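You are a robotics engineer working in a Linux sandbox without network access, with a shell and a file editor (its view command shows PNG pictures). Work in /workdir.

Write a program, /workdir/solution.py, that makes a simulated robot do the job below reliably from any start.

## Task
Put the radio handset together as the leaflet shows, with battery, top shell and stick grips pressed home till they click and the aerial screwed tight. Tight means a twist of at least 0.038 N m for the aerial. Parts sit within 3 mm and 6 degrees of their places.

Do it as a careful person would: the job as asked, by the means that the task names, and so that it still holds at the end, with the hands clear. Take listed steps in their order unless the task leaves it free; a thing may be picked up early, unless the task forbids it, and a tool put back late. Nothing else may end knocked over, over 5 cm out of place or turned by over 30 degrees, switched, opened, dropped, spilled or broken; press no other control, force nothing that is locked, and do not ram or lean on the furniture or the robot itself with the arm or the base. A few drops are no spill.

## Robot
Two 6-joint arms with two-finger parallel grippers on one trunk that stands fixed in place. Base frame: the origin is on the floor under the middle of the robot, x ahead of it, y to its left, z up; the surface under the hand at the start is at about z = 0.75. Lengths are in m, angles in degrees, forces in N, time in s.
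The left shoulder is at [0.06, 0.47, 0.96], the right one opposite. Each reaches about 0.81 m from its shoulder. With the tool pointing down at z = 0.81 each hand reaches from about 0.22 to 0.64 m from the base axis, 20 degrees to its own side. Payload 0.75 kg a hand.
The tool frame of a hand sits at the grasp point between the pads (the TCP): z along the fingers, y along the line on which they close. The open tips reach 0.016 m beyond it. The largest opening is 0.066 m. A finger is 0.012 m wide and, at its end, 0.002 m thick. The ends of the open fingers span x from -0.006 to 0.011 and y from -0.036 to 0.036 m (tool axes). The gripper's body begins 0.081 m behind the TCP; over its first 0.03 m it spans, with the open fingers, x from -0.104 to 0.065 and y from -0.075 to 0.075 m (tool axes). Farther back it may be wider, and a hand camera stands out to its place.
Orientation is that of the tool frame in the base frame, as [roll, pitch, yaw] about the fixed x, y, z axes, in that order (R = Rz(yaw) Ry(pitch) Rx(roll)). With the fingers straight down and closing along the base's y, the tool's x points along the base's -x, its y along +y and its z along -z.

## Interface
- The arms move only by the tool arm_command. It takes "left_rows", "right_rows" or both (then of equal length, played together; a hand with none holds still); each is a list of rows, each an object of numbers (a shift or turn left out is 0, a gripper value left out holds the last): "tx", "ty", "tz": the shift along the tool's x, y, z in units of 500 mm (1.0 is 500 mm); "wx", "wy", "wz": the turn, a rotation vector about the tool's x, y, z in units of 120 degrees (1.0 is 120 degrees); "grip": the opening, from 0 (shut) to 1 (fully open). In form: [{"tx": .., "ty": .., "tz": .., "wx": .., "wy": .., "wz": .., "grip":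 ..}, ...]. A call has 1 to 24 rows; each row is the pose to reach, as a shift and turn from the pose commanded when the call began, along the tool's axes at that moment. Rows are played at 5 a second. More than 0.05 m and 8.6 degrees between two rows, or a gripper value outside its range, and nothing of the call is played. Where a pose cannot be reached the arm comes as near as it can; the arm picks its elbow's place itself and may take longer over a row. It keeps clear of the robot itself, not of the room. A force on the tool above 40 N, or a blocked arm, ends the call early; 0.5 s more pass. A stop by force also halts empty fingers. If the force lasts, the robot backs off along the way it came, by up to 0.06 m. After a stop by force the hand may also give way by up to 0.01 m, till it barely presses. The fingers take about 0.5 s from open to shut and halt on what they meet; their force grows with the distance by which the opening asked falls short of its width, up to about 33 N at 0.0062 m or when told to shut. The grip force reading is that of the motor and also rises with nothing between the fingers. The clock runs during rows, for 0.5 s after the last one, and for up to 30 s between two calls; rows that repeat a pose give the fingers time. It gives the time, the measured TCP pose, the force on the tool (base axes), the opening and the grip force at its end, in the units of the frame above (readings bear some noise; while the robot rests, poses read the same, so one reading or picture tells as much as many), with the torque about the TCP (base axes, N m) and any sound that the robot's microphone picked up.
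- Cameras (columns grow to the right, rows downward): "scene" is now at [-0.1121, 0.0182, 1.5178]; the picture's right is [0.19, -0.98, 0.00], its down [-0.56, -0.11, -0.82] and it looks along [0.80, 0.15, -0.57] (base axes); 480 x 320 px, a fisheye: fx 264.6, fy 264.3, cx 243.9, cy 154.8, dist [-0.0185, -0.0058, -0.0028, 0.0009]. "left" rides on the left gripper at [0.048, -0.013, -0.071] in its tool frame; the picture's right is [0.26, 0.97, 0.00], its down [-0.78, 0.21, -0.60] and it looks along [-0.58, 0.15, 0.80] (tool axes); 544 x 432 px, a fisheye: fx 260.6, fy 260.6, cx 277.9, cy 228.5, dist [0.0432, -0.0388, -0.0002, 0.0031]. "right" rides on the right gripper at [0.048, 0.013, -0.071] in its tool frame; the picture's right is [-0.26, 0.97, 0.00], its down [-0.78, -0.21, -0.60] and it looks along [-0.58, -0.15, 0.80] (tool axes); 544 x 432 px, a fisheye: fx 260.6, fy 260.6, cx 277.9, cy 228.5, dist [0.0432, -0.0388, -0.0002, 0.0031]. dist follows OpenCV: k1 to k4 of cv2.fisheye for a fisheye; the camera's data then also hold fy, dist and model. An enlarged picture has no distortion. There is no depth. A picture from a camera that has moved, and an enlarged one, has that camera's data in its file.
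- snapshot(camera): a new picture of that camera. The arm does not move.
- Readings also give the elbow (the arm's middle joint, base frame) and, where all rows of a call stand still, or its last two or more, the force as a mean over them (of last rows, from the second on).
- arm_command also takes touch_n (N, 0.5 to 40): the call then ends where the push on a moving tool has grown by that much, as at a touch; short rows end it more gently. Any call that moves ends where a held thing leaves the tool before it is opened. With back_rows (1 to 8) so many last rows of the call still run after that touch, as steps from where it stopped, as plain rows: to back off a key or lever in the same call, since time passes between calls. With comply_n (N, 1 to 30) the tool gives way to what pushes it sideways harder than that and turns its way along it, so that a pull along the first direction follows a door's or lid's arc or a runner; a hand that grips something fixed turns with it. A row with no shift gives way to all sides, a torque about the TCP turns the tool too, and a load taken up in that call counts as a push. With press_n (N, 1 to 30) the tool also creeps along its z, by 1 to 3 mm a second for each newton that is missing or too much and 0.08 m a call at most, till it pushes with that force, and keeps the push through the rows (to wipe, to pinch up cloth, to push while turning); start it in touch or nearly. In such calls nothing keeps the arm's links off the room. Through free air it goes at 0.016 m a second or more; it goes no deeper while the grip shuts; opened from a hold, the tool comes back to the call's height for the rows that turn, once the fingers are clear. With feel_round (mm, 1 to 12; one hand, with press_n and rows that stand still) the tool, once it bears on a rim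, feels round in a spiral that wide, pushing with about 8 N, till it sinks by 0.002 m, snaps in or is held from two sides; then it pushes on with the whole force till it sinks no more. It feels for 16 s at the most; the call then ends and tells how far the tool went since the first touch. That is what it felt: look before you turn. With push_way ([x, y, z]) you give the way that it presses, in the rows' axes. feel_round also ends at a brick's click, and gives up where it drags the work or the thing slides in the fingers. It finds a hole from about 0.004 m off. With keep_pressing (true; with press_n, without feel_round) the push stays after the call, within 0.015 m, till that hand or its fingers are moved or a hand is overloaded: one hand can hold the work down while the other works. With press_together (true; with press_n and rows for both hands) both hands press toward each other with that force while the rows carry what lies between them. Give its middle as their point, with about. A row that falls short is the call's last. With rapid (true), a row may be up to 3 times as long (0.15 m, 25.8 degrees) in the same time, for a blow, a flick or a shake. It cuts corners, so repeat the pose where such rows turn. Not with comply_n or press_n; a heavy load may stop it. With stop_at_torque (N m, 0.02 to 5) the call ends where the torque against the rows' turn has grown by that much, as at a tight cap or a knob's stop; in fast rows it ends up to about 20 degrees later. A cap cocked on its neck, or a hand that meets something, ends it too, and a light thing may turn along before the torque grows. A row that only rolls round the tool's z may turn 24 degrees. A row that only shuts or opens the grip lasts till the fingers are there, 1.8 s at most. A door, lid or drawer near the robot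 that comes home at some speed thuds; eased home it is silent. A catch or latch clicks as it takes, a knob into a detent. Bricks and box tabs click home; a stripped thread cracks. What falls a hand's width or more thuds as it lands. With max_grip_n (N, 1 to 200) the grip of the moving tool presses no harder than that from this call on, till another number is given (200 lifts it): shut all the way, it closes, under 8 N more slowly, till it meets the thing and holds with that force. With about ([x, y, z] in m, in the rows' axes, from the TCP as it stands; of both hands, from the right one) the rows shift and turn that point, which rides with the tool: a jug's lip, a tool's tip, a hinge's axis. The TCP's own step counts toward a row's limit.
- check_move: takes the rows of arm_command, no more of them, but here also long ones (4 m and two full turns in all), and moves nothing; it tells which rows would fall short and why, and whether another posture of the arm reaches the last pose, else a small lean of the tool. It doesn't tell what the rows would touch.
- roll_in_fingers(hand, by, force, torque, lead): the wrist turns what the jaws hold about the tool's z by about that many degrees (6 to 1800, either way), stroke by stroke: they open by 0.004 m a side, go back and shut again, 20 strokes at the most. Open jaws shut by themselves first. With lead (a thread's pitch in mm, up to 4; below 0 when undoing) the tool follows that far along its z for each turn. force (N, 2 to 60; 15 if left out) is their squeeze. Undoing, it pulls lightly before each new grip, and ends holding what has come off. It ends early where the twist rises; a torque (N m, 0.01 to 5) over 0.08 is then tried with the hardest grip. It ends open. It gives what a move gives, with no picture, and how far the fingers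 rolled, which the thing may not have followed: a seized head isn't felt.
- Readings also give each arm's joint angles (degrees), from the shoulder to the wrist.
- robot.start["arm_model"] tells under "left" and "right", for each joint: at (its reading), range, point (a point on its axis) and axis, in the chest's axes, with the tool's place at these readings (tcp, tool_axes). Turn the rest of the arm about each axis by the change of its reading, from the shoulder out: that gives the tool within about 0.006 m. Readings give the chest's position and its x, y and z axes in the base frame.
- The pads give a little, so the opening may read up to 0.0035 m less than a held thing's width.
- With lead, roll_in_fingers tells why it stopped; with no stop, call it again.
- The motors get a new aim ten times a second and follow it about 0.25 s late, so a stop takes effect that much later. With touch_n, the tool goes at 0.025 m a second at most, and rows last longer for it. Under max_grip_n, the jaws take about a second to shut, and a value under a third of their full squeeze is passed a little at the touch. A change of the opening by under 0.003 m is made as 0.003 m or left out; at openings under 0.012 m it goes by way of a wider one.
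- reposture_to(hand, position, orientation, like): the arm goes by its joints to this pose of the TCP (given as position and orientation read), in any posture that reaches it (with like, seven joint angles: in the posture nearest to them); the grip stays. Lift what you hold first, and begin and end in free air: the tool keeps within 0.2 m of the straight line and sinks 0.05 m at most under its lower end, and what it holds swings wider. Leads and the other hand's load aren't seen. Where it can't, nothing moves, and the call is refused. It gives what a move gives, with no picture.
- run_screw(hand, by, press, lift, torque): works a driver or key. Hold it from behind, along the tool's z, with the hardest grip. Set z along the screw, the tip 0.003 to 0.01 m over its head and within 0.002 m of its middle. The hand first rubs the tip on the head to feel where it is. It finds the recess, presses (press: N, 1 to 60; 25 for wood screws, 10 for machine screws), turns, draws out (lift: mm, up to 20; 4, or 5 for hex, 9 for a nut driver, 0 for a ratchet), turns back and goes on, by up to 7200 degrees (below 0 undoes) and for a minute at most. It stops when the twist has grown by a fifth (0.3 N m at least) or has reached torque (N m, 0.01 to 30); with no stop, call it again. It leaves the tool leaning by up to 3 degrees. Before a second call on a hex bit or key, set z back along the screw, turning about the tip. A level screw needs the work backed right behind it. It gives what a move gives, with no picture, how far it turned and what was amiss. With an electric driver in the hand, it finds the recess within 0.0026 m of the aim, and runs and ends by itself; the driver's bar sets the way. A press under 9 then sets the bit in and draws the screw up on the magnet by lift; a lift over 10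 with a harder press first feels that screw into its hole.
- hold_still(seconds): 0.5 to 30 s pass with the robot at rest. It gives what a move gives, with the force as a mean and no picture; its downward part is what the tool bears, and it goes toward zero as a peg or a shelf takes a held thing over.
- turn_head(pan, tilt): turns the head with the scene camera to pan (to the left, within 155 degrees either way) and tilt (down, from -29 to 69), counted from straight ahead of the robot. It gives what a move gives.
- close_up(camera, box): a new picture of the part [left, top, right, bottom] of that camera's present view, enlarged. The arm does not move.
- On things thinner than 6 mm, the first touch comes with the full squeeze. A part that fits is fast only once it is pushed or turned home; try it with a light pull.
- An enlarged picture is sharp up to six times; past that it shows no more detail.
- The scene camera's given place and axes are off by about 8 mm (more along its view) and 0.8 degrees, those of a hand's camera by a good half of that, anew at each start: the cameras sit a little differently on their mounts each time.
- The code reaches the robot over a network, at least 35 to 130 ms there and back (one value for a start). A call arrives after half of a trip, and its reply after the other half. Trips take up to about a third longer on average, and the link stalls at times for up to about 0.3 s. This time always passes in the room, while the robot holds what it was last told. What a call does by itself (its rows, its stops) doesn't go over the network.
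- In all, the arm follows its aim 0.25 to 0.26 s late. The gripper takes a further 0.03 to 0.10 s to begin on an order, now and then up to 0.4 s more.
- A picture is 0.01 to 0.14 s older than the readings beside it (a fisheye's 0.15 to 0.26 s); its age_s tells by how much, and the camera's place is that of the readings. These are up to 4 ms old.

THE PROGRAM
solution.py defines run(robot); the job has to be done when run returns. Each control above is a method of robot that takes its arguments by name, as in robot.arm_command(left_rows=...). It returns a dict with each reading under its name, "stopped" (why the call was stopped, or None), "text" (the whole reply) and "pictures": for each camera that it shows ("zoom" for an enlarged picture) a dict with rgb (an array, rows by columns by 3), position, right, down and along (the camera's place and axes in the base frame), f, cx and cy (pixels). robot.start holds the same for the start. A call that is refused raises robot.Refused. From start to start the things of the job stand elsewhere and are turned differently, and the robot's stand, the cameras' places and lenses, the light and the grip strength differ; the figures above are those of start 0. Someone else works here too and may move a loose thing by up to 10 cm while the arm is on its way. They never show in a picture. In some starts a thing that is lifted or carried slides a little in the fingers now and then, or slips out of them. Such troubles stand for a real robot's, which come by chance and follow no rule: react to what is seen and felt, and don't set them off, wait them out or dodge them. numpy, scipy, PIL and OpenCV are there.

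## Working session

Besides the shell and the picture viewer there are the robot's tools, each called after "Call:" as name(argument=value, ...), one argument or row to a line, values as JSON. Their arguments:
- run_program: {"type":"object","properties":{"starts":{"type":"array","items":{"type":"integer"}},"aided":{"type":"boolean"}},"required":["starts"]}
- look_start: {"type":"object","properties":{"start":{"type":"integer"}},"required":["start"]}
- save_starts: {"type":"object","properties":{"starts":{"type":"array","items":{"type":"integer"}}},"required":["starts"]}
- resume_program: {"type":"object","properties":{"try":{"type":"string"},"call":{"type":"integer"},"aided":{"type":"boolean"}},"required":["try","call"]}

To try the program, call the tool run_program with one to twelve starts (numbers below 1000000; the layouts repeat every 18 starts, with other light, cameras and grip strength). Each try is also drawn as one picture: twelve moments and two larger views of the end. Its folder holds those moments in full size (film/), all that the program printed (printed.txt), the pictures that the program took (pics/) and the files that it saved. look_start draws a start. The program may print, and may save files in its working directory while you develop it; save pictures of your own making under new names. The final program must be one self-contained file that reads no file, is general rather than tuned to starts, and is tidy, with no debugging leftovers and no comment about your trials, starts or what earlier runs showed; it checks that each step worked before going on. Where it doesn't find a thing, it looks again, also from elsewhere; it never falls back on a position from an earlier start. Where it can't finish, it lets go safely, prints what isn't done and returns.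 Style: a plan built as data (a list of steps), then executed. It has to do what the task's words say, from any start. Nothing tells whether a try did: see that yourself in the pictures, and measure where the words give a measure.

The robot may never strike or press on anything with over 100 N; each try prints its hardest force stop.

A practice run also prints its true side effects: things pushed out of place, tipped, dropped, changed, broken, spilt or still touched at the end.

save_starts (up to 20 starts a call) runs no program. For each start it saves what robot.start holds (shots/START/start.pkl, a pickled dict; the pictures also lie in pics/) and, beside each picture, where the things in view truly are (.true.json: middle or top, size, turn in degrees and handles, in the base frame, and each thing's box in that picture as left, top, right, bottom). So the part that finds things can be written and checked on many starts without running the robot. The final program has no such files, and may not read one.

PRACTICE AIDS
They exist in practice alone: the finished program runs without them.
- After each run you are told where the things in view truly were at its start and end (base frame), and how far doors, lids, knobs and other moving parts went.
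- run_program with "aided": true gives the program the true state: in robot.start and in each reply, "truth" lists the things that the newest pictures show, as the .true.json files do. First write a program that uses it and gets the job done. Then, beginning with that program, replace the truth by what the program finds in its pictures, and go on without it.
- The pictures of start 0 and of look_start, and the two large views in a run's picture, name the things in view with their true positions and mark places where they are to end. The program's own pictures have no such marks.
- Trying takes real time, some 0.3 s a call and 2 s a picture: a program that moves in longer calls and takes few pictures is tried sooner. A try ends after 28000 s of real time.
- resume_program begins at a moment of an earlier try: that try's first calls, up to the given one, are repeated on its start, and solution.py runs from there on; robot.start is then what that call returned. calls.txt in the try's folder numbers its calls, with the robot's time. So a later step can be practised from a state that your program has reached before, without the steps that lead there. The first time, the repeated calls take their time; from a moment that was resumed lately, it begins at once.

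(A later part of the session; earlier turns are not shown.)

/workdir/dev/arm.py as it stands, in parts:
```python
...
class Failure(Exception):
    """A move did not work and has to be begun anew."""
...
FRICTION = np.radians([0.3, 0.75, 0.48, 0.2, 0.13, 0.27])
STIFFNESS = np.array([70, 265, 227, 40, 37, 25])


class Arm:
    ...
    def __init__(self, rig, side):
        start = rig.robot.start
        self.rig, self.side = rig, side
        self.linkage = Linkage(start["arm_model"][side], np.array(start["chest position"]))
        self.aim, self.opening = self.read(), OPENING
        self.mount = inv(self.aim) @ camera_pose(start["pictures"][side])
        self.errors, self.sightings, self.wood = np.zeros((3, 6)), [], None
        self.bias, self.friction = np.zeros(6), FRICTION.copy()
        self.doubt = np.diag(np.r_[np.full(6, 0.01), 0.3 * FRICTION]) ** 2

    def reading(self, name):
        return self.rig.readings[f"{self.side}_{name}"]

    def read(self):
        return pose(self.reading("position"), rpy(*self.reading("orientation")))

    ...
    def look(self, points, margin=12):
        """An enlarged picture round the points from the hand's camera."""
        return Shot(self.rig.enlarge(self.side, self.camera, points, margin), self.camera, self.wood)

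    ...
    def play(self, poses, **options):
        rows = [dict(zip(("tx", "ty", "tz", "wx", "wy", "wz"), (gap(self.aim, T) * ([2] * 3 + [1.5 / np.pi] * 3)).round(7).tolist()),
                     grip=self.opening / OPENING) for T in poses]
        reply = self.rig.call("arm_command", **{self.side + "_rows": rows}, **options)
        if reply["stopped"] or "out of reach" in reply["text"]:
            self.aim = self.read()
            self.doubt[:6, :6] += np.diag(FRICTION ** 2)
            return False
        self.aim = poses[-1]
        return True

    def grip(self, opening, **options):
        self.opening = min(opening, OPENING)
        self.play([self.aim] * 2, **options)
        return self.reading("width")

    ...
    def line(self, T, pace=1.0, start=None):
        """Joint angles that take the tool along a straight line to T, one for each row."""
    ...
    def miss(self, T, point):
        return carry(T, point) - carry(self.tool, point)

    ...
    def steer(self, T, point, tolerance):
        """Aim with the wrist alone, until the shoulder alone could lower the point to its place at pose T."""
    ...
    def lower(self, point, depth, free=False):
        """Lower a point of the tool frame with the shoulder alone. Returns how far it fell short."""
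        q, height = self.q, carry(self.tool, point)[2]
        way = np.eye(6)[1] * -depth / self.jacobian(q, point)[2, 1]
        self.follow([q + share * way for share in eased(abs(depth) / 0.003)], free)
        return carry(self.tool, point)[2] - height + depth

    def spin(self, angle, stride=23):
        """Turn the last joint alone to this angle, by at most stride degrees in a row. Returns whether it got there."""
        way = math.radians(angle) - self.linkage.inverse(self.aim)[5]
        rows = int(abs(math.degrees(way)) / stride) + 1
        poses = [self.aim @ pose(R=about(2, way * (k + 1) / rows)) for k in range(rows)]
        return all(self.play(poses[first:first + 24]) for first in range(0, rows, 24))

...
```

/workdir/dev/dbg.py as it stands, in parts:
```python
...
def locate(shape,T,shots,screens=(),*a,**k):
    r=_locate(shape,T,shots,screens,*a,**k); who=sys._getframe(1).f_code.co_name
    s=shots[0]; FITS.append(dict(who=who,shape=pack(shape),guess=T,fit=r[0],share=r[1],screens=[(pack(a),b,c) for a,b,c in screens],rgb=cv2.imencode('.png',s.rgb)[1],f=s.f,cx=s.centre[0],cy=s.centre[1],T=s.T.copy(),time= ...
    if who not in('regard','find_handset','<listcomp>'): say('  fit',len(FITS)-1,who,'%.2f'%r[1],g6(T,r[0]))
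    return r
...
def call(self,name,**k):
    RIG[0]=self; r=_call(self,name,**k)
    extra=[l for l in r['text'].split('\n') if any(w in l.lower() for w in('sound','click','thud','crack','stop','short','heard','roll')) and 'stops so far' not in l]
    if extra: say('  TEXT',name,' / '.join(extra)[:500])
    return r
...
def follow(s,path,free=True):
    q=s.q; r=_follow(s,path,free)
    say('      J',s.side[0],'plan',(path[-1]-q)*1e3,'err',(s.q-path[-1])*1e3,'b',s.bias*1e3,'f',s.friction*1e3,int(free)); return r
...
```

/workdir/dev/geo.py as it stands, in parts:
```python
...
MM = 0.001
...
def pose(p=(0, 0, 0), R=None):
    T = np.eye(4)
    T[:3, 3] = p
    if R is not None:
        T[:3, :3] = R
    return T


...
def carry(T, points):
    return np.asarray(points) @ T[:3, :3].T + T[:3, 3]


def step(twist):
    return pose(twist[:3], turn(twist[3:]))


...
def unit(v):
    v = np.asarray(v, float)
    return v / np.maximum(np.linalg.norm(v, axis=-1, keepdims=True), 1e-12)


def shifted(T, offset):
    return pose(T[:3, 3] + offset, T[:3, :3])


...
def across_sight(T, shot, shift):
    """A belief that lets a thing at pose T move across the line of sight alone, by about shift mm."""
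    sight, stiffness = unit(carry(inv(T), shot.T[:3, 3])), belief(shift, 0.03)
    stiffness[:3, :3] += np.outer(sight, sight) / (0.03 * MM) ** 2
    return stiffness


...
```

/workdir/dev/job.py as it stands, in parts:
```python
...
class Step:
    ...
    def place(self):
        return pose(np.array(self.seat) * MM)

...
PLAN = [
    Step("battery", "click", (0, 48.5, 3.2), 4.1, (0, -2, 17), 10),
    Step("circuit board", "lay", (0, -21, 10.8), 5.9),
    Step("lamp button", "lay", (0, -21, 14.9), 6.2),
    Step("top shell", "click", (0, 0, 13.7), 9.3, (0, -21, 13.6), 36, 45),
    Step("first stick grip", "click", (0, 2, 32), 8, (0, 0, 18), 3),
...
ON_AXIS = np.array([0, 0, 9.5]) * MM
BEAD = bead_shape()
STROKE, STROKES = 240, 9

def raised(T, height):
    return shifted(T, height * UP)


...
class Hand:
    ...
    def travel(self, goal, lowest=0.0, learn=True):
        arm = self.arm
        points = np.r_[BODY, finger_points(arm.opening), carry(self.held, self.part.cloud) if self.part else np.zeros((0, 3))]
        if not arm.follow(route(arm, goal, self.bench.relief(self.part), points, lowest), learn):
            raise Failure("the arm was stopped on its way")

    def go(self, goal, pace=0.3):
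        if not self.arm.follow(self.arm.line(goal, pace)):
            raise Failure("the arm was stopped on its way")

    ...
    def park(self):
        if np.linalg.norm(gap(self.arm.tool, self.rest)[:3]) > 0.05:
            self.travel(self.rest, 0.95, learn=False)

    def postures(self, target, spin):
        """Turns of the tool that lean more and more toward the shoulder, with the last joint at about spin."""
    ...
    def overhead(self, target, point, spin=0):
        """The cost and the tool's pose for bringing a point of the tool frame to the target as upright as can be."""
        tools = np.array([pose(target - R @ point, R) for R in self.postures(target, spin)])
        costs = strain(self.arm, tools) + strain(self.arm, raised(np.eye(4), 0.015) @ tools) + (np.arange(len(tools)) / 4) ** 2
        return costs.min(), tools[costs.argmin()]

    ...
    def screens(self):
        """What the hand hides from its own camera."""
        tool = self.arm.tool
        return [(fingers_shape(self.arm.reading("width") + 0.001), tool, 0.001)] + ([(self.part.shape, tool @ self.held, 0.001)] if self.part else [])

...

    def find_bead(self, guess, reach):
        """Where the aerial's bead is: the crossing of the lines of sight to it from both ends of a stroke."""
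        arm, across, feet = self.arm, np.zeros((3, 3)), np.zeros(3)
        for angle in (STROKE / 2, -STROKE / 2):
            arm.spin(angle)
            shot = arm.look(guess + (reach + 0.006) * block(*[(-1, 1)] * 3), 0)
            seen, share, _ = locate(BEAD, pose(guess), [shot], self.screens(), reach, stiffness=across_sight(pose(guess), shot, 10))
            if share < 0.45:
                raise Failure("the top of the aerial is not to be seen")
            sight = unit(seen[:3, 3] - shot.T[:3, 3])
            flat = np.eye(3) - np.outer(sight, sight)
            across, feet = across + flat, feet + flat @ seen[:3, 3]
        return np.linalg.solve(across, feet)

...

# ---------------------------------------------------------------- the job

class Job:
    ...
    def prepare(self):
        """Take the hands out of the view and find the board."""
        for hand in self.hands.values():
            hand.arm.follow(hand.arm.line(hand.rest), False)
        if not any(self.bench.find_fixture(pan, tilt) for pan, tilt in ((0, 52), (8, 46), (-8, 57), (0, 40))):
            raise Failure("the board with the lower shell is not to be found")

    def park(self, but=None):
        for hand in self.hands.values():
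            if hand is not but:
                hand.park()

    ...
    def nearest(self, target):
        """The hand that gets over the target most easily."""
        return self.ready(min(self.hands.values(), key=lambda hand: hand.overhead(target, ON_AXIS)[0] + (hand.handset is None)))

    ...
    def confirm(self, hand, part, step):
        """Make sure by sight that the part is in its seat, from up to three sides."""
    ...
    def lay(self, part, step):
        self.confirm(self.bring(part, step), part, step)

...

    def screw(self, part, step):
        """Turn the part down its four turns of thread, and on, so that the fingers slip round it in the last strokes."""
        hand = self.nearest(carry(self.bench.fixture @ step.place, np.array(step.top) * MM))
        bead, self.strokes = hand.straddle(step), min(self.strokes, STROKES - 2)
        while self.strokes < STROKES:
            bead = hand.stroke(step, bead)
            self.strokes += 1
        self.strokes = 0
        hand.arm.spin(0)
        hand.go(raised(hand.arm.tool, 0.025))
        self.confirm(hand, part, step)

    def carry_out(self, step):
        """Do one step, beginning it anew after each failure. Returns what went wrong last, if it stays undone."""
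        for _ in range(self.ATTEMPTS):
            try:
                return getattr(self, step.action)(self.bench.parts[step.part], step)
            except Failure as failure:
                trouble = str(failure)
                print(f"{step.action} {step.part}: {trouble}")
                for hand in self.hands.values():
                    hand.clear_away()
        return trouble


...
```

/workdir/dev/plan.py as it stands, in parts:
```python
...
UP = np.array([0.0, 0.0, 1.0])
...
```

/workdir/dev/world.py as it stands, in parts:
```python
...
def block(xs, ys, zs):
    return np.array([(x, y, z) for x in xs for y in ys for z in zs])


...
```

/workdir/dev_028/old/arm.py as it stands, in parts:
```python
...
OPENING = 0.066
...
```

```bash
cd /workdir/dev; cat geo.py shapes.py; cat x6.py x5.py t26.py; cat l sl
```

```text
import contextlib
import math
from dataclasses import dataclass, field

import cv2
import numpy as np
from scipy.optimize import least_squares
from scipy.spatial import ConvexHull
from scipy.spatial.transform import Rotation

MM = 0.001


# ---------------------------------------------------------------- poses

def pose(p=(0, 0, 0), R=None):
    T = np.eye(4)
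    T[:3, 3] = p
    if R is not None:
        T[:3, :3] = R
    return T


def rpy(roll=0.0, pitch=0.0, yaw=0.0):
    return Rotation.from_euler("xyz", [roll, pitch, yaw], degrees=True).as_matrix()


def turn(vector):
    return Rotation.from_rotvec(vector).as_matrix()


def turn_of(R):
    return Rotation.from_matrix(R[:3, :3]).as_rotvec()


def inv(T):
    return pose(-T[:3, :3].T @ T[:3, 3], T[:3, :3].T)


def carry(T, points):
    return np.asarray(points) @ T[:3, :3].T + T[:3, 3]


def step(twist):
    return pose(twist[:3], turn(twist[3:]))


def gap(A, B):
    """The shift and turn that lead from pose A to pose B, in A's axes."""
    D = inv(A) @ B
    return np.r_[D[:3, 3], turn_of(D)]


def unit(v):
    v = np.asarray(v, float)
    return v / np.maximum(np.linalg.norm(v, axis=-1, keepdims=True), 1e-12)


def shifted(T, offset):
    return pose(T[:3, 3] + offset, T[:3, :3])


DOWN = rpy(180, 0, 180)


# ---------------------------------------------------------------- shapes

def outline(width, length, radius=0.0, centre=(0, 0), pieces=4):
    """Corners of a rectangle with rounded corners, counter-clockwise."""
    points = []
    for k, (sx, sy) in enumerate(((1, 1), (-1, 1), (-1, -1), (1, -1))):
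        for a in np.radians(90 * k + np.linspace(0, 90, pieces + 1 if radius else 1)):
            points.append((sx * (width / 2 - radius) + radius * math.cos(a), sy * (length / 2 - radius) + radius * math.sin(a)))
    return np.array(points) + centre


def circle(radius, centre=(0, 0), pieces=24):
    a = np.linspace(0, 2 * np.pi, pieces, endpoint=False)
    return np.c_[np.cos(a), np.sin(a)] * radius + centre


def level(points, z):
    return np.c_[points, np.full(len(points), z)]


class Shape:
    """The edges that a camera can find on a thing, and the convex solids that hide edges. Built in mm."""

    def __init__(self, spacing=1.5):
        self.spacing = spacing
        self.points, self.tangents = np.zeros((0, 3)), np.zeros((0, 3))
        self.rounds, self.solids, self.corners = np.zeros((0, 8)), [], []

    def line(self, a, b):
        a, b = np.array(a, float), np.array(b, float)
        n = max(1, int(np.linalg.norm(b - a) / self.spacing + 0.47))
        along = (np.arange(n)[:, None] + 0.5) / n
        self.points = np.r_[self.points, (a + along * (b - a)) * MM]
        self.tangents = np.r_[self.tangents, np.tile(unit(b - a), (n, 1))]

    def path(self, corners):
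        for a, b in zip(corners[:-1], corners[1:]):
            self.line(a, b)

    def loop(self, corners, z):
        self.path(level(np.r_[corners, corners[:1]], z))

    def ring(self, radius, z, centre=(0, 0)):
        rim = circle(1.0, pieces=max(10, int(2 * np.pi * radius / self.spacing + 0.47)))
        self.points = np.r_[self.points, level(rim * radius + centre, z) * MM]
        self.tangents = np.r_[self.tangents, level(rim[:, ::-1] * (-1, 1), 0)]

    def solid(self, corners):
        corners = np.array(corners, float) * MM
        self.corners.append(corners)
        self.solids.append(np.unique(ConvexHull(corners).equations.round(6), axis=0))

    def prism(self, corners, bottom, top, foot=True):
        self.solid(np.r_[level(corners, bottom), level(corners, top)])
        self.loop(corners, top)
        if foot:
            self.loop(corners, bottom)
        if len(corners) == 4:
            for x, y in corners:
                self.line((x, y, bottom), (x, y, top))

    def cone(self, a, b, first, last):
        """A round surface from a to b with these radii at its ends. Its outline depends on the view."""
        a, b = np.array(a, float), np.array(b, float)
        n = int(np.linalg.norm(b - a) / self.spacing + 0.47)
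        along = (np.arange(n)[:, None] + 0.5) / max(n, 1)
        taper = (last - first) / np.linalg.norm(b - a)
        self.rounds = np.r_[self.rounds, np.c_[(a + along * (b - a)) * MM, np.tile(unit(b - a), (n, 1)),
                                               (first + along * (last - first)) * MM, np.full(n, taper)]]

    def turned(self, profile, centre=(0, 0), rings=None):
        """A round body from its (radius, height) corners, of which all or those listed in rings show as edges."""
        for k, (r, z) in enumerate(profile):
            if rings is None or k in rings:
                self.ring(r, z, centre)
        for (r0, z0), (r1, z1) in zip(profile[:-1], profile[1:]):
            if z1 - z0 > 0.2:
                self.solid(np.r_[level(circle(r0, centre, 12), z0), level(circle(r1, centre, 12), z1)])
                self.cone((*centre, z0), (*centre, z1), r0, r1)

    def add(self, other, T):
        """Take in another shape that stands at pose T."""
        self.points = np.r_[self.points, carry(T, other.points)]
        self.tangents = np.r_[self.tangents, other.tangents @ T[:3, :3].T]
        middle, axis, sizes = np.split(other.rounds, [3, 6], axis=1)
        self.rounds = np.r_[self.rounds, np.c_[carry(T, middle), axis @ T[:3, :3].T, sizes]]
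        self.corners += [carry(T, corners) for corners in other.corners]
        self.solids += [planes @ inv(T) for planes in other.solids]
        return self

    def edges(self, eye):
        """Edge points and tangents, with the outlines of the round surfaces as seen from eye."""
        middle, axis, radius, taper = np.split(self.rounds, [3, 6, 7], axis=1)
        height = ((eye - middle) * axis).sum(1, keepdims=True)
        out = eye - middle - height * axis
        cosine = (radius + taper * height) / np.maximum(np.linalg.norm(out, axis=1, keepdims=True), 1e-9)
        keep = np.abs(cosine[:, 0]) < 0.98
        points, tangents = [self.points], [self.tangents]
        for sign in (1, -1):
            side = cosine * unit(out) + sign * np.sqrt(np.maximum(1 - cosine ** 2, 0)) * np.cross(axis, unit(out))
            points.append((middle + radius * side)[keep])
            tangents.append(unit(axis + taper * side)[keep])
        return np.concatenate(points), np.concatenate(tangents)

    def first_hits(self, eye, points, margin=0.0):
        """At what share of the way from eye to each point one of the solids, grown by margin, is met."""
        shares = np.full(len(points), np.inf)
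        for planes in self.solids:
            start = planes[:, :3] @ eye + planes[:, 3] - margin
            slope = (points - eye) @ planes[:, :3].T
            at = -start / np.where(np.abs(slope) < 1e-12, 1e-12, slope)
            enter = np.where(slope < 0, at, 0).max(1)
            leave = np.where(slope >= 0, at, 1).min(1)
            shares = np.minimum(shares, np.where(enter < leave, enter, np.inf))
        return shares

    def hides(self, eye, points, margin=-0.1 * MM):
        return self.first_hits(eye, points, margin) < 1


# ---------------------------------------------------------------- pictures

class Shot:
    """An enlarged picture with the pose of its camera (x right, y down, z along the view) and the colour it gives the board."""

    def __init__(self, picture, T=None, wood=None):
        self.rgb, self.wood = picture["rgb"], wood
        self.smooth = cv2.GaussianBlur(self.rgb.astype(np.float32), (0, 0), 0.9)
        self.f, self.centre = picture["f"], np.array([picture["cx"], picture["cy"]])
        self.T = camera_pose(picture) if T is None else T
        self.size = np.array(self.rgb.shape[1::-1])

    def project(self, points):
        local = carry(inv(self.T), points)
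        return self.f * local[..., :2] / np.maximum(local[..., 2:], 1e-4) + self.centre

    def ray(self, pixel):
        pixel = np.asarray(pixel, float)
        local = np.concatenate([(pixel - self.centre) / self.f, np.ones_like(pixel[..., :1])], -1)
        return unit(local @ self.T[:3, :3].T)

    def on_level(self, pixel, z):
        ray = self.ray(pixel)
        return self.T[:3, 3] + ray * ((z - self.T[2, 3]) / ray[..., 2:])

    def inside(self, pixels, border=3):
        return ((pixels > border) & (pixels < self.size - 1 - border)).all(-1)

    def sample(self, pixels):
        grid = pixels.astype(np.float32)
        return cv2.remap(self.smooth, grid[..., 0], grid[..., 1], cv2.INTER_LINEAR, borderMode=cv2.BORDER_REPLICATE)

    def edges_across(self, pixels, normals, reach, keep=4):
        """Offsets along the normals (px) and strengths of the clearest edges near each pixel."""
        offsets = np.arange(-reach - 2, reach + 3)
        across = pixels[:, None] + offsets[None, :, None] * normals[:, None]
        along = normals[:, None, ::-1] * (-1, 1)
        profile = sum(self.sample(across + k * along) for k in (-3, -1.5, 0, 1.5, 3)) / 5
        change = (profile[:, 2:] - profile[:, :-2]) / 2
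        slope = np.sqrt((change ** 2).mean(-1) + 3 * change.var(-1))
        before, peak, after = slope[:, :-2], slope[:, 1:-1], slope[:, 2:]
        strength = np.where((peak > before) & (peak >= after), peak / (0.7 + 0.012 * profile[:, 2:-2].mean(-1)), 0)
        place = offsets[2:-2] + 0.5 * (before - after) / np.minimum(before - 2 * peak + after, -1e-6)
        best = np.argsort(-strength, 1)[:, :keep]
        return np.take_along_axis(place, best, 1), np.take_along_axis(strength, best, 1)


def camera_pose(picture):
    axes = np.array([picture["right"], picture["down"], picture["along"]], float).T
    return pose(picture["position"], Rotation.from_matrix(axes).as_matrix())


def seen_edges(shape, T, shot, screens=()):
    """The shape's edge points in view: their indices, points, pixels and normals in the picture."""
    eye = carry(inv(T), shot.T[:3, 3])
    points, tangents = shape.edges(eye)
    world = carry(T, points)
    pixels = shot.project(world)
    along = shot.project(carry(T, points + 1e-4 * tangents)) - pixels
    depth = (world - shot.T[:3, 3]) @ shot.T[:3, 2]
    index = np.flatnonzero(shot.inside(pixels) & (depth > 0.02) & (np.linalg.norm(along, axis=1) * depth > 3e-5 * shot.f))
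    index = index[~shape.hides(eye, points[index])]
    for other, place, margin in screens:
        index = index[~other.hides(carry(inv(place), shot.T[:3, 3]), carry(inv(place), world[index]), margin)]
    return index, points[index], pixels[index], unit(along[index])[:, ::-1] * (-1, 1)


def slopes(points, normals, T, shot):
    """How far each point moves along its normal (px) for a small shift and turn of the shape."""
    local = inv(shot.T) @ T
    at = carry(local, points)
    push = np.c_[normals, -(normals * at[:, :2]).sum(1) / at[:, 2]] * (shot.f / at[:, 2:]) @ local[:3, :3]
    return np.c_[push, np.cross(points, push)]


def nearest_edges(miss, strength, scale):
    """For each point, the offset of its likeliest edge and how much to trust it."""
    trust = np.clip(strength - 1, 0, 3) / 3 * np.exp(-0.5 * (miss / scale) ** 2)
    pick = trust.argmax(1)[:, None]
    return np.take_along_axis(miss, pick, 1)[:, 0], np.take_along_axis(trust, pick, 1)[:, 0]


def belief(shift, tilt, spin=None):
    """How firmly a fit is held to its guess, from the errors expected in mm and degrees."""
    return np.diag(1 / np.r_[np.broadcast_to(shift, 3) * MM, np.radians(np.r_[np.broadcast_to(tilt, 2), tilt if spin is None else spin])] ** 2)


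def about_vertical(stiffness, T):
    """A belief that is meant for the room's axes, in the axes of pose T."""
    axes = np.kron(np.eye(2), T[:3, :3])
    return axes.T @ stiffness @ axes


def across_sight(T, shot, shift):
    """A belief that lets a thing at pose T move across the line of sight alone, by about shift mm."""
    sight, stiffness = unit(carry(inv(T), shot.T[:3, 3])), belief(shift, 0.03)
    stiffness[:3, :3] += np.outer(sight, sight) / (0.03 * MM) ** 2
    return stiffness


def slid(T, eye, rise):
    """The pose moved along the line of sight, so that it rises by this much."""
    sight = eye - T[:3, 3]
    return shifted(T, sight * rise / sight[2])


LOOSE = belief(30, 20)


def refine(shape, T, shots, screens=(), guess=None, stiffness=LOOSE, scales=(5, 2.5, 1.2, 0.8)):
    """Lay the shape's edges on the pictures' edges. Returns the pose, the share of edges found and the information."""
    guess = T if guess is None else guess
    share, information = 0.0, np.zeros((6, 6))
    for scale in scales:
        found = []
        for shot in shots:
            _, points, pixels, normals = seen_edges(shape, T, shot, screens)
            if len(points):
                found.append((shot, points, pixels, normals) + shot.edges_across(pixels, normals, int(2.5 * scale + 2)))
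        if sum(len(f[1]) for f in found) < 12:
            return T, 0.0, np.zeros((6, 6))
        for _ in range(5):
            information, pull, trusts = np.zeros((6, 6)), np.zeros(6), []
            for shot, points, pixels, normals, place, strength in found:
                moved = ((shot.project(carry(T, points)) - pixels) * normals).sum(1)
                miss, trust = nearest_edges(place - moved[:, None], strength, scale)
                J = slopes(points, normals, T, shot)
                weighted = J.T * trust / (2 * scale) ** 2
                information += weighted @ J
                pull += weighted @ miss
                trusts.append(trust)
            T = T @ step(np.linalg.solve(information + stiffness, pull + stiffness @ gap(T, guess)))
        share = np.concatenate(trusts).mean()
    return T, share, information


def edge_maps(shot, shrink):
    """Edge strength of the shrunken picture for eight directions."""
    small = cv2.resize(shot.smooth, None, fx=1 / shrink, fy=1 / shrink, interpolation=cv2.INTER_AREA)
    gx, gy = (cv2.Sobel(small, cv2.CV_32F, dx, 1 - dx) / 8 for dx in (1, 0))
    floor = 1.0 + 0.03 * cv2.blur(small.mean(-1), (3, 3))
    maps = []
    for a in np.arange(8) * np.pi / 8:
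        across, along = (np.sqrt((g ** 2).mean(-1) + 3 * g.var(-1)) for g in (gx * math.cos(a) + gy * math.sin(a), gy * math.cos(a) - gx * math.sin(a)))
        strength = np.clip((across - 1.5 * along) / floor - 0.3, 0, 1).astype(np.float32)
        maps.append(cv2.GaussianBlur(strength, (0, 0), 0.8) - 0.6 * cv2.GaussianBlur(strength, (0, 0), 4))
    return maps


def directions(normals):
    return np.round(np.arctan2(normals[:, 1], normals[:, 0]) * 8 / np.pi).astype(int) % 8


def candidates(shape, T, shot, screens, reach, rolls=(0,), ranges=(1,), keep=3):
    """Poses within reach (m) across the line of sight at which the shape's edges fall on edges of the picture."""
    eye = shot.T[:3, 3]
    _, points, pixels, _ = seen_edges(shape, T, shot, screens)
    if len(points) < 12:
        return []
    middle = carry(T, points.mean(0))
    sight, distance = unit(middle - eye), np.linalg.norm(middle - eye)
    shrink = int(np.clip(np.ptp(pixels, axis=0).max() / 110, 1, 4))
    r = int(min(reach * shot.f / distance, 200) / shrink) + 1
    maps = [np.pad(m, r + 1) for m in edge_maps(shot, shrink)]
    peaks = []
    for roll in rolls:
        for factor in ranges:
            trial = pose(eye + (middle - eye) * factor, turn(sight * math.radians(roll))) @ pose(-middle) @ T
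            _, points, pixels, normals = seen_edges(shape, trial, shot, screens)
            every = max(1, len(points) // 250)
            cells = np.round((pixels[::every] + 0.5) / shrink - 0.5).astype(int)
            score = np.zeros((2 * r + 1, 2 * r + 1), np.float32)
            for (u, v), b in zip(cells, directions(normals[::every])):
                score += maps[b][v + 1:v + 2 * r + 2, u + 1:u + 2 * r + 2]
            score /= max(len(cells), 12)
            tops = np.argwhere((score == cv2.dilate(score, np.ones((5, 5)))) & (score > max(0.7 * score.max(), 0)))
            peaks += [(score[v, u], trial, (np.array([u, v]) - r) * shrink) for v, u in tops]
    poses = []
    for _, trial, shift in sorted(peaks, key=lambda p: -p[0]):
        at = carry(trial, carry(inv(T), middle))
        moved = shifted(trial, eye + shot.ray(shot.project(at) + shift) * np.linalg.norm(at - eye) - at)
        if all(np.linalg.norm(gap(moved, other) * (1, 1, 1, 0.03, 0.03, 0.03)) > 0.0015 for other in poses):
            poses.append(moved)
        if len(poses) == keep:
            break
    return poses


def shaken(shape, fit, shots, screens, guess, stiffness):
    """The best of a fit and of fits begun beside it, in the directions that the pictures tell least about."""
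    T, _, information = fit
    size = np.r_[1, 1, 1, [1 / np.ptp(shape.points, axis=0).max()] * 3]
    values, ways = np.linalg.eigh((information + stiffness) * np.outer(size, size))
    spread = math.sqrt(sum(len(seen_edges(shape, T, shot, screens)[0]) for shot in shots))
    nudges = [sign * min(spread / math.sqrt(value), 0.008) * way * size for value, way in zip(values[:3], ways.T) for sign in (1, -1)]
    return max([fit] + [refine(shape, T @ step(n), shots, screens, guess, stiffness, (2, 1.2)) for n in nudges], key=lambda f: f[1])


def locate(shape, T, shots, screens=(), reach=0.01, rolls=(0,), ranges=(1,), stiffness=LOOSE, keep=3):
    """The best fit of the shape within reach of pose T: pose, share of edges found, information."""
    starts = [T] + candidates(shape, T, shots[0], screens, reach, rolls, ranges, keep)
    fits = [refine(shape, start, shots, screens, T, stiffness, scales) for start in starts for scales in ((6, 3, 1.2), (2, 1.2))]
    fit = shaken(shape, max(fits, key=lambda f: f[1]), shots, screens, T, stiffness)
    return refine(shape, fit[0], shots, screens, T, stiffness, (1.2, 0.9))


def sweep(shape, shot, xs, ys, z, yaws):
    """The pose on a level grid at which the shape's edges fall best on those of the picture."""
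    maps, spots = np.array(edge_maps(shot, 2)), np.array([(x, y, z) for x in xs for y in ys])
    best = []
    for yaw in yaws:
        R = rpy(yaw=yaw)
        _, points, _, normals = seen_edges(shape, pose(spots.mean(0), R), shot)
        cells = np.clip((shot.project(points @ R.T + spots[:, None]) + 0.5) / 2, 0, np.array(maps.shape[:0:-1]) - 1).astype(int)
        score = maps[directions(normals), cells[..., 1], cells[..., 0]].mean(1)
        best.append((score.max(), pose(spots[score.argmax()], R)))
    return max(best, key=lambda b: b[0])[1]
from geo import *


# ---------------------------------------------------------------- the parts, in mm, turned as the leaflet shows them

BOARD = outline(250, 520, centre=(-10, 0))
BOARD_HEIGHT = 14
TABLE = 0.75


def board_shape():
    """The board with its two rails."""
    shape = Shape(8)
    shape.prism(BOARD, -BOARD_HEIGHT, 0, foot=False)
    for y in (148, 192):
        shape.prism(outline(48, 6, centre=(35, y)), 0, 8)
    return shape


def pegs_shape():
    shape = Shape(8)
    for centre in ((-75, -127), (-75, -172), (-40, -222)):
        shape.prism(outline(5, 5, centre=centre), 0, 7)
    return shape


def blocks_shape():
    """The blocks that hold the lower shell on the board, with a little play."""
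    shape = Shape(2)
    for side in (1, -1):
        for centre, size in [((side * 33.3, y), (10.9, 21.7)) for y in (57.9, 0, -57.9)] + [((0, side * 86.2), (21.7, 10.9))]:
            shape.prism(outline(*size, centre=centre), 0, 8.45)
            shape.ring(2.2, 9, centre)
    return shape


def lower_shell_shape():
    shape = Shape(2)
    outer, inner = outline(54, 160, 9.1), outline(48.9, 154.9, 6.5)
    for k in range(len(outer)):
        wall = np.array([outer[k - 1], outer[k], inner[k], inner[k - 1]])
        shape.solid(np.r_[level(wall, 0), level(wall, 13.7)])
    shape.solid(np.r_[level(inner, 0), level(inner, 2.8)])
    for corners, z in ((outer, 13.7), (inner, 13.7), (inner, 2.8), (outer, 0)):
        shape.loop(corners, z)
    for side in (1, -1):
        shape.turned([(4, 2.8), (4, 10.8), (1.96, 10.8), (1.96, 15.75)], (side * 13, -21 + side * 34))
        shape.turned([(3, 2.8), (3, 10.8)], (-side * 13, -21 + side * 34))
        for y in (29.2, 67.6):
            shape.prism(outline(1.85, 9.5, centre=(side * 14.5, y)), 2.8, 6.7)
        for y in (22, -66):
            shape.prism(outline(3.4, 8.1, centre=(side * 22.7, y)), 2.8, 16)
    shape.prism(outline(30.8, 2.5, centre=(0, 23)), 2.8, 6.7)
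    shape.turned([(4.45, 2.8), (4.45, 25.3), (2, 25.3), (2, 33.8), (1.2, 35)], (0, -69), rings=(0, 1, 2, 3))
    return shape


def battery_shape():
    shape = Shape(1.5)
    core = outline(24, 42.8, centre=(0, -1.6))
    shape.solid(np.concatenate([level(outline(24 + 2 * r, 42.8 + 2 * r, r, (0, -1.6), 2), 8.5 + side * z)
                                for r, z in ((1, 7.5), (0.7, 8.2), (0.01, 8.5)) for side in (1, -1)]))
    for k in range(4):
        for a, b in (((*core[k - 1], 1), (*core[k], 1)), ((*core[k - 1], 16), (*core[k], 16)), ((*core[k], 1), (*core[k], 16))):
            shape.cone(a, b, 1, 1)
    shape.line((-12, 11.85, 17), (12, 11.85, 17))
    shape.path([(-12.8, 11.85, 16.8), (-12.8, 20.6, 16.8), (12.8, 20.6, 16.8), (12.8, 11.85, 16.8)])
    for x, radius in ((-6.3, 2.9), (6.3, 3.7)):
        shape.add(round_shape([(radius, 20.8), (radius, 24)], rings=(1,), spacing=1.5), pose((x * MM, 0, 8.5 * MM), rpy(-90)))
    return shape


def circuit_board_shape():
    shape = Shape(1.5)
    shape.prism(outline(38, 80, 2.66, pieces=2), 0, 1.6, foot=False)
    for side in (1, -1):
        centre = (0, side * 22.95)
        shape.ring(2.24, 1.6, (side * 13, side * 34))
        shape.prism(outline(15.2, 15.2, centre=centre), 1.6, 11.8, foot=False)
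        shape.prism(outline(3.8, 9.75, centre=(-9.5, centre[1])), 2.3, 10.95)
        shape.ring(4.96, 12.1, centre)
        shape.turned([(2.2, 14.5), (2.2, 28.25), (1.3, 29.15)], centre, rings=(1, 2))
    shape.prism(outline(6.8, 6.8), 1.6, 4.1)
    shape.turned([(2, 4.1), (2, 10.2)])
    shape.prism(outline(5, 18, centre=(13.45, 0)), 1.6, 3.3, foot=False)
    shape.turned([(2.5, 1.6), (2.5, 9.1)], (-13.95, -12))
    return shape


def top_shell_shape():
    shape = Shape(2)
    shape.prism(outline(54, 160, 9), 0, 13.6)
    shape.loop(outline(29.9, 56, centre=(0, 45.2)), 13.6)
    for y in (2, -44):
        shape.ring(9.9, 14.1, (0, y))
        shape.ring(6.15, 14.1, (0, y))
    shape.ring(6.35, 13.6, (0, -21))
    shape.ring(2.5, 13.6, (0, -69))
    return shape


def round_shape(profile, rings=None, spacing=1.0):
    shape = Shape(spacing)
    shape.turned(profile, rings=rings)
    return shape


def bead_shape():
    """The top of the aerial, round the middle of its bead."""
    return round_shape([(2, -14), (2, -2.3), (3.3, -2.3), (3.3, 2.2), (0.9, 3.7)], (2, 3), 0.5)


def leaflet_shape():
    """A card that leans back on its stand."""
    shape = Shape(8)
    face = [(-92, -210, 0), (56, -210, 265), (56, 210, 265), (-92, 210, 0)]
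    shape.path(face + face[:1])
    shape.solid(face + [(96, -210, 0), (96, 210, 0)])
    return shape


# ---------------------------------------------------------------- the hand, in mm in the tool frame

OPENING = 0.066
PAD = np.array([2.9, 0, 13.8]) * MM
FINGER_TIP = np.array([(8.2, -0.1, 16.45), (-1.65, -0.15, 16.3), (-1.6, 1.5, 17.5), (7.9, 1.5, 17.5)])
FINGER_WAIST = np.array([(15.35, 3.95, -21.7), (-15.2, 3.6, -21.7), (-15, 18.4, -21.7), (15.75, 18.4, -21.7)])
FINGER_WINDOW = np.array([(-5.45, 3.8, -21.7), (1.9, 1.7, -1.2), (5.85, 3.8, -21.7)])
HAND_BODY = [((-36, 36), (-77, 77), (-135, -80)), ((-105, -36), (-26, 26), (-150, -78)), ((28, 67), (-32, 32), (-115, -58)),
             ((-45, 45), (-45, 45), (-220, -135))]


def fingers_shape(opening):
    shape = Shape(1)
    root = 2 * FINGER_WAIST - FINGER_TIP
    for side in (1, -1):
        tip, waist, window, far = ((p + (0, opening / MM / 2, 0)) * (1, side, 1) for p in (FINGER_TIP, FINGER_WAIST, FINGER_WINDOW, root))
        shape.solid(np.r_[tip, far])
        shape.path([waist[1], tip[1], tip[0], tip[3], waist[3]])
        shape.path(window)
    return shape


def finger_points(opening):
    """Points on the outside of both fingers."""
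    corners = [FINGER_TIP + share * (FINGER_WAIST - FINGER_TIP) for share in np.r_[0:0.5:0.1, 0.5:2.5:0.25]]
    points = np.concatenate([c + share * (np.roll(c, 1, 0) - c) for c in corners for share in (0, 0.33, 0.67)])
    points[:, 1] = np.minimum(points[:, 1], 30) + opening / MM / 2
    return np.r_[points, points * (1, -1, 1)] * MM


def body_points():
    """Points on the outside of the gripper's body and wrist."""
    points = []
    for box in HAND_BODY:
        grid = np.stack(np.meshgrid(*[np.linspace(a, b, int((b - a) / 14) + 2) for a, b in box]), -1).reshape(-1, 3)
        points.append(grid[((grid == np.min(box, 1)) | (grid == np.max(box, 1))).any(1)])
    return np.concatenate(points) * MM
def run(robot):
    rig=Rig(robot); RIG[0]=rig; a=rig.arms[1]; L=[]; rng=np.random.default_rng(1)
    def rec(tag): L.append((tag,a.read(),np.r_[a.reading('wrist_force'),a.reading('ft_torque')],a.q,a.linkage.inverse(a.aim),a.jacobian(a.q,np.zeros(3)),a.aim.copy()))
    def repo(T):
        rig.call('reposture_to',hand='right',position=T[:3,3].tolist(),orientation=Rotation.from_matrix(T[:3,:3]).as_euler('xyz',degrees=True).tolist(),like=list(a.reading('joint angles'))); a.aim=T; rec('repo')
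    T=pose((0.37,-0.02,0.92),rpy(yaw=50)@DOWN); a.follow(a.line(T,0.6)); repo(T)
    q=a.linkage.inverse(T); d=np.array([.012,.02,.02,.012,.012,.012]); last=0
    for tag,us in (('four',[.25,.5,.75,1,1,1]),('long',[.25,.5,.75,1]+[1]*8),('creep',[.25,.5,.75,.9,.95,.98,.99,.995,.998,1]),('fine',list(np.linspace(0,1,21)[1:])+[1]),('one',[1])):
        for k in range(4):
            for s in (1,-1):
                a.send([q+(last+(s-last)*u)*d for u in us]); last=s
                if tag=='one': rig.call('hold_still',seconds=1)
                rec('%s%d'%(tag,s))
    pickle.dump(L,open('log.pkl','wb'))
PLAN[:]=PLAN[6:]
from hs import *
from truth import rig_of
import time
b,shots,mk=head_setup('029_start19'); rig=rig_of(19); L=load('029_start19')['fits']; p=b.parts['lamp button']
b.seat(b.parts['battery'],pose((0,0.0485,0.0032))); b.seat(b.parts['circuit board'],pose((0,-0.021,0.0108)))
seat=b.fixture@pose((0,-0.021,0.0149))
for i in (49,52,55,63,66,74,82):
    p.pose=p.squared(L[i]['guess']); rel=b.relief(p); t=time.time()
    m=next_move(rig.arms,p,seat,0.0062,b.fixture,rel)
    d=lambda T:(np.round((inv(b.fixture)@T)[:3,3]*1e3).tolist(),np.round(Rotation.from_matrix(T[:3,:3]).as_euler('xyz',degrees=True)).tolist())
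    st=np.concatenate([grasps(a,p,p.holds,p.pose,rel,0.04,pick_opening(p))[0] for a in rig.arms]); en=np.concatenate([grasps(a,p,p.holds,seat,rel,0.031,release_opening(p),True)[0] for a in rig.arms])
    print(i,d(p.pose),'->',d(m.goal),m.last,'%.1f direct %.1f'%(m.cost,(st+1.5*en).min()),'%.1fs'%(time.time()-t))
print(np.round(st[:72],1),np.round(en[:72],1))
#!/bin/sh
for d in /workdir/runs/$1*; do echo "## $d"; grep -E "${3:-FAILURE|TEXT|>> [^c]|Error|File|REAL}" $d/log.txt | grep -v -E "heard: snap$|arm_command stops so far" | cut -c1-130 | head -${2:-14}; done
#!/usr/bin/env python3
import sys,re,glob
for d in sorted(glob.glob(f'/workdir/runs/{sys.argv[1]}*')):
    print('##',d); on=False; row=''
    for l in open(d+'/log.txt'):
        if '===== screw' in l: on=True
        if not on: continue
        t=l[7:].strip()
        if t.startswith('bead'):
            print(row); row=l[:6]+' '+re.sub(r'\s+',' ',t)
        elif t.startswith('fit') and 'find_bead' in t: row+=' <%s:%s>'%(t.split()[1],t.split()[3])
        elif t.startswith('n '): row+=' n'
        elif t.startswith('grip'): row+=' g'+t.split()[3]
        elif t.startswith('spun') and float(t.split()[4])<10: row+=' s%s w%s'%(t.split()[2],t.split()[4]); want=True
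        elif t.startswith('TRUTH') and (row.split(' ')[-1][:1]=='w' or row.endswith('|')):
            a=eval(t[6:]); row+=' '+' '.join('%s y%d t%d'%(x[1][2],x[2],x[3]) if x[0]=='aerial' else 't%d'%x[3] for x in a)
        elif t.startswith('lean'): row+=' '+t[:7]+' |'
        elif re.match('FAIL|TEXT|CHECK',t): print(row); row=l[:6]+' '+t[:90]
    print(row)
```

```bash
cd /workdir/dev; python3 - <<'E'
import re
s=open('job.py').read()
s=s.replace("STROKE, STROKES = 240, 9","STROKES = (240,) * 6 + (120,) * 4")
old=s[s.index("    def find_bead(self"):s.index("# ---------------------------------------------------------------- the job")]
new='''    def find_bead(self, guess, reach, stroke):
        """Where the aerial's bead is: the crossing of the lines of sight to it from both ends of a stroke."""
        arm, across, feet = self.arm, np.zeros((3, 3)), np.zeros(3)
        for angle in (stroke / 2, -stroke / 2):
            arm.spin(angle)
            shot = arm.look(guess + (reach + 0.006) * block(*[(-1, 1)] * 3), 0)
            seen, share, _ = locate(BEAD, pose(guess), [shot], self.screens(), reach, stiffness=across_sight(pose(guess), shot, 10))
            if share < 0.35:
                raise Failure("the top of the aerial is not to be seen")
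            sight = unit(seen[:3, 3] - shot.T[:3, 3])
            flat = np.eye(3) - np.outer(sight, sight)
            across, feet = across + flat, feet + flat @ seen[:3, 3]
        return np.linalg.solve(across, feet)

    def straddle(self, step, rise):
        """Bring the open fingers down on both sides of the bead, which is about rise over its place. Returns where it is."""
        arm, bead = self.arm, carry(self.handset @ step.place, np.array(step.top) * MM) + rise * UP
        arm.opening = step.spread * MM
        self.travel(raised(self.overhead(bead, ON_AXIS, STROKES[0] / 2)[1], 0.02))
        bead = self.find_bead(bead, 0.009, STROKES[0])
        self.go(shifted(arm.tool, bead - carry(arm.tool, ON_AXIS)), 0.25)
        return bead

    def stroke(self, step, bead, angle):
        """Take the bead on the last joint's axis and turn it. Once it is tight, the fingers slip round it. Returns where it is."""
        arm, bead = self.arm, self.find_bead(bead, 0.005, angle)
        goal = shifted(arm.tool, bead - carry(arm.tool, ON_AXIS))
        if abs(arm.miss(goal, ON_AXIS)[2]) > 0.002:
            arm.lower(ON_AXIS, -arm.miss(goal, ON_AXIS)[2], True)
        arm.steer(goal, ON_AXIS, 0.0008)
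        gripped = arm.grip(0) > 0.0036 and arm.spin(angle / 2, 12) and arm.reading("width") > 0.0036
        arm.grip(step.spread * MM)
        if not gripped:
            raise Failure("the fingers have lost the top of the aerial")
        return bead


'''
s=s.replace(old,new)
old=s[s.index("    def screw(self"):s.index("    def carry_out(self")]
new='''    def screw(self, part, step):
        """Turn the part down its four turns of thread, and on, so that the fingers slip round it in the last strokes."""
        if part not in self.bench.seated:
            self.lay(part, PLAN[PLAN.index(step) - 1])
        hand = self.nearest(carry(self.bench.fixture @ step.place, np.array(step.top) * MM))
        self.strokes = min(self.strokes, len(STROKES) - 2)
        try:
            bead = hand.straddle(step, step.entry * MM * max(1 - sum(STROKES[:self.strokes]) / 1440, 0))
        except Failure:
            if not self.strokes:
                del self.bench.seated[part]
            raise
        for angle in STROKES[self.strokes:]:
            bead = hand.stroke(step, bead, angle)
            self.strokes += 1
        hand.arm.spin(0)
        hand.go(raised(hand.arm.tool, 0.025))
        try:
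            self.confirm(hand, part, step)
        except Failure:
            self.strokes = 1
            raise

'''
s=s.replace(old,new)
s=s.replace('''            self.travel(self.rest, 0.95, learn=False)
''','''            self.travel(self.rest, 0.95, learn=False)
        self.arm.anchor()
''')
s=s.replace('''            hand.arm.follow(hand.arm.line(hand.rest), False)
''','''            hand.arm.follow(hand.arm.line(hand.rest), False)
        self.park()
''')
open('job.py','w').write(s)
s=open('arm.py').read()
s=s.replace('''STIFFNESS = np.array([70, 265, 227, 40, 37, 25])
''','''STIFFNESS = np.array([70, 265, 227, 40, 37, 25])
SAG = np.array([0, -0.015, -0.008, 0, 0, 0])
''')
s=s.replace('''        self.aim, self.opening = self.read(), OPENING
''','''        self.aim, self.opening, self.anchored = self.read(), OPENING, False
''')
s=s.replace('''            self.aim = self.read()
            self.doubt[:6, :6] += np.diag(FRICTION ** 2)
            return False
        self.aim = poses[-1]
        return True
''','''            self.aim, self.anchored = self.read(), False
            self.doubt[:6, :6] += np.diag(FRICTION ** 2)
            return False
        self.aim = poses[-1]
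        return True

    def anchor(self):
        """Name the commanded pose outright, in free air. At the start and after a stop it is known only roughly."""
        if not self.anchored:
            with contextlib.suppress(Failure):
                orientation = Rotation.from_matrix(self.aim[:3, :3]).as_euler("xyz", degrees=True)
                self.anchored = not self.rig.call("reposture_to", hand=self.side, position=self.aim[:3, 3].tolist(), orientation=orientation.tolist(),
                                                  like=list(self.reading("joint angles")))["stopped"]
                self.bias = SAG.copy()
''')
open('arm.py','w').write(s)
E
./b dbg.py; python3 t26.py; cat hs.py truth.py | head -60
```

```text
49 ([127.0, 82.0, -6.0], [96.0, 0.0, 102.0]) -> ([-69.0, 192.0, 8.0], [96.0, -0.0, 150.0]) False 13.0 direct inf 11.4s
52 ([-72.0, 195.0, 6.0], [96.0, 0.0, 150.0]) -> ([-69.0, 192.0, 8.0], [96.0, -0.0, 150.0]) False 13.0 direct inf 10.6s
55 ([-96.0, 194.0, 7.0], [96.0, 0.0, 150.0]) -> ([-65.0, 200.0, -0.0], [0.0, 0.0, 0.0]) False 11.1 direct inf 11.5s
63 ([-96.0, 193.0, 7.0], [96.0, 0.0, 150.0]) -> ([-65.0, 200.0, -0.0], [0.0, 0.0, 0.0]) False 11.1 direct inf 11.3s
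66 ([-96.0, 193.0, 7.0], [96.0, 0.0, 150.0]) -> ([-65.0, 200.0, -0.0], [0.0, 0.0, 0.0]) False 11.2 direct inf 12.0s
74 ([-97.0, 193.0, 6.0], [96.0, 0.0, 150.0]) -> ([-69.0, 192.0, 8.0], [96.0, -0.0, 150.0]) False 12.9 direct inf 12.4s
82 ([-97.0, 193.0, 7.0], [96.0, 0.0, 150.0]) -> ([-0.0, -21.0, 15.0], [0.0, 0.0, -0.0]) True 7.9 direct 7.9 12.5s
[inf inf inf inf inf inf inf inf inf inf inf 1.8 1.3 0.9 0.5 0.2 0.1 0.1 0.3 0.5 0.8 1.1 1.4 1.8 2.3 2.8 4.  inf inf inf inf inf inf inf inf inf inf inf inf inf inf inf
 inf inf inf inf inf inf inf 2.1 1.6 1.2 0.9 0.6 0.3 0.1 0.1 0.2 0.4 0.7 1.1 1.6 2.1 4.1 inf inf inf inf inf inf inf inf] [inf inf inf inf inf inf inf inf inf inf inf inf inf inf inf inf inf inf inf inf inf inf inf inf inf 3.4 2.8 2.3 1.8 1.4 1.  0.7 0.4 0.3 0.1 0.1 0.8 0.2 0.2 0.3 0.5 0.7
 1.  1.4 1.8 2.3 inf inf inf inf inf inf inf inf inf inf inf inf inf inf inf inf inf inf inf inf inf inf inf inf inf inf]
from fits import *
from world import *
import glob
def head_setup(run):
    L=load(run)['fits']; e=[e for e in L if e['who']=='find_fixture'][-1]; T=e['fit']; eye=e['T'][:3,3]
    upright=pose(eye,turn(np.cross(T[:3,2],UP)))@pose(-eye); corr=pose((0.764-(upright@T)[2,3])*UP)@upright
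    b=Bench(None); b.fixture=corr@T; b.correction=corr
    fs=sorted(glob.glob(f'/workdir/runs/{run}/pics/*zoom.png')); pics=[loadpic(f[:-4]) for f in fs[:16]]
    mk=lambda p,w=None:Shot(p,corr@camera_pose(p),w)
    b.wood=wood_colour([mk(pics[0])],b.fixture)
    return b,[mk(p,b.wood) for p in pics],mk
if __name__=='__main__':
    b,shots,mk=head_setup(sys.argv[1]); print(b.wood); g=b.ground(); ims=[]
    for name in ('lamp button','first stick grip'):
        p=b.parts[name]
        for k in range(4,14):
            sh=shots[k]; ps=list(patches(p,sh,g))
            if ps: print(name,k,[(int(m.sum()),round(identify(p,sh,m,g)[0],2)) for m in ps])
        im=shots[4].rgb.copy(); m=tinted(shots[4],p.tint); im[m]=(0,0,255); ims.append(cv2.resize(im[120:320,100:300],None,fx=3,fy=3,interpolation=cv2.INTER_NEAREST))
    print((shots[4].smooth[288,148]/b.wood),(shots[4].smooth[173,210]/b.wood),(shots[4].smooth[146,242]/b.wood))
    tile(ims,2,rot=False)
from dv import *
from world import *
NAMES={'block battery':'battery','circuit board':'circuit board','lamp button':'lamp button','top shell':'top shell','aerial':'aerial'}
class Fake: pass
def rig_of(k):
    r=Fake(); r.start=pickle.load(open(f'/workdir/shots/{k}/start.pkl','rb')); return Rig(r)
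def things_of(k):
    import glob
    out=[]
    for kk in [j for j in (0,1,2,3,4,5,6,7,8,9,10,11,12,13,14,15,16,17,18,19,20,33,37,55,119,1000,5003,77777) if j%18==k%18]:
        for f in glob.glob(f'/workdir/shots/{kk}/pics/*.true.json'):
            for t in json.load(open(f))['things']:
                if not any(o['name']==t['name'] and np.linalg.norm(np.subtract(o['centre'],t['centre']))<0.005 for o in out): out.append(t)
    return out
if __name__=='__main__':
    for k in range(18):
        th=things_of(k); S=[t for t in th if t['name']=='lower shell'][0]['centre']
        print(k,S[:2],'; '.join(f"{t['name'][:12]} {np.round((np.subtract(t['centre'],[S[0],S[1],0.764]))*1e3).astype(int).tolist()} y{t.get('yaw',0):.0f} t{t.get('tilt')}" for t in th if t['name'] in('block battery','lamp button','top shell','stick grip','radio handset leaflet')))
def poses_from(th,parts):
    S=[t for t in th if t['name']=='lower shell'][0]['centre']; F=pose([S[0],S[1],0.764]); grips=['first stick grip','second stick grip']; leaf=None
    for t in th:
        n=NAMES.get(t['name']) or (grips.pop(0) if t['name']=='stick grip' and grips else None)
        if 'leaflet' in t['name']: leaf=pose([*t['centre'][:2],0.75],rpy(yaw=t['yaw']+90))
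        if not n: continue
        p=parts[n]; c=np.array(t['centre'])
        if p.is_round: R=rpy(yaw=t['yaw'])@rpy(-t['tilt']) if t['tilt']>20 else np.eye(3); R=rpy(yaw=t['yaw']-90)@rpy(0,t['tilt']) if t['tilt']>20 else R
        else:
            R=rpy(yaw=t['yaw']+90)
            if t['tilt']>2:
                d=np.array([0,-1.,0]) if c[0]-S[0]<0.1 else unit([1,-1,0]); R=R@rpy(-t['tilt']*np.sign(R[:,1]@d))
        p.pose=pose(c-R@p.middle,R)
    return F,leaf
SEATS={'battery':((0,48.8,2.8),4.5),'circuit board':((0,-21,10.8),5.7),'lamp button':((0,-21,14.9),6.2),'top shell':((0,0,13.7),9.3),'first stick grip':((0,2,30),10),'second stick grip':((0,-44,30),10),'aerial':((0,-69,27.3),7.3)}
```

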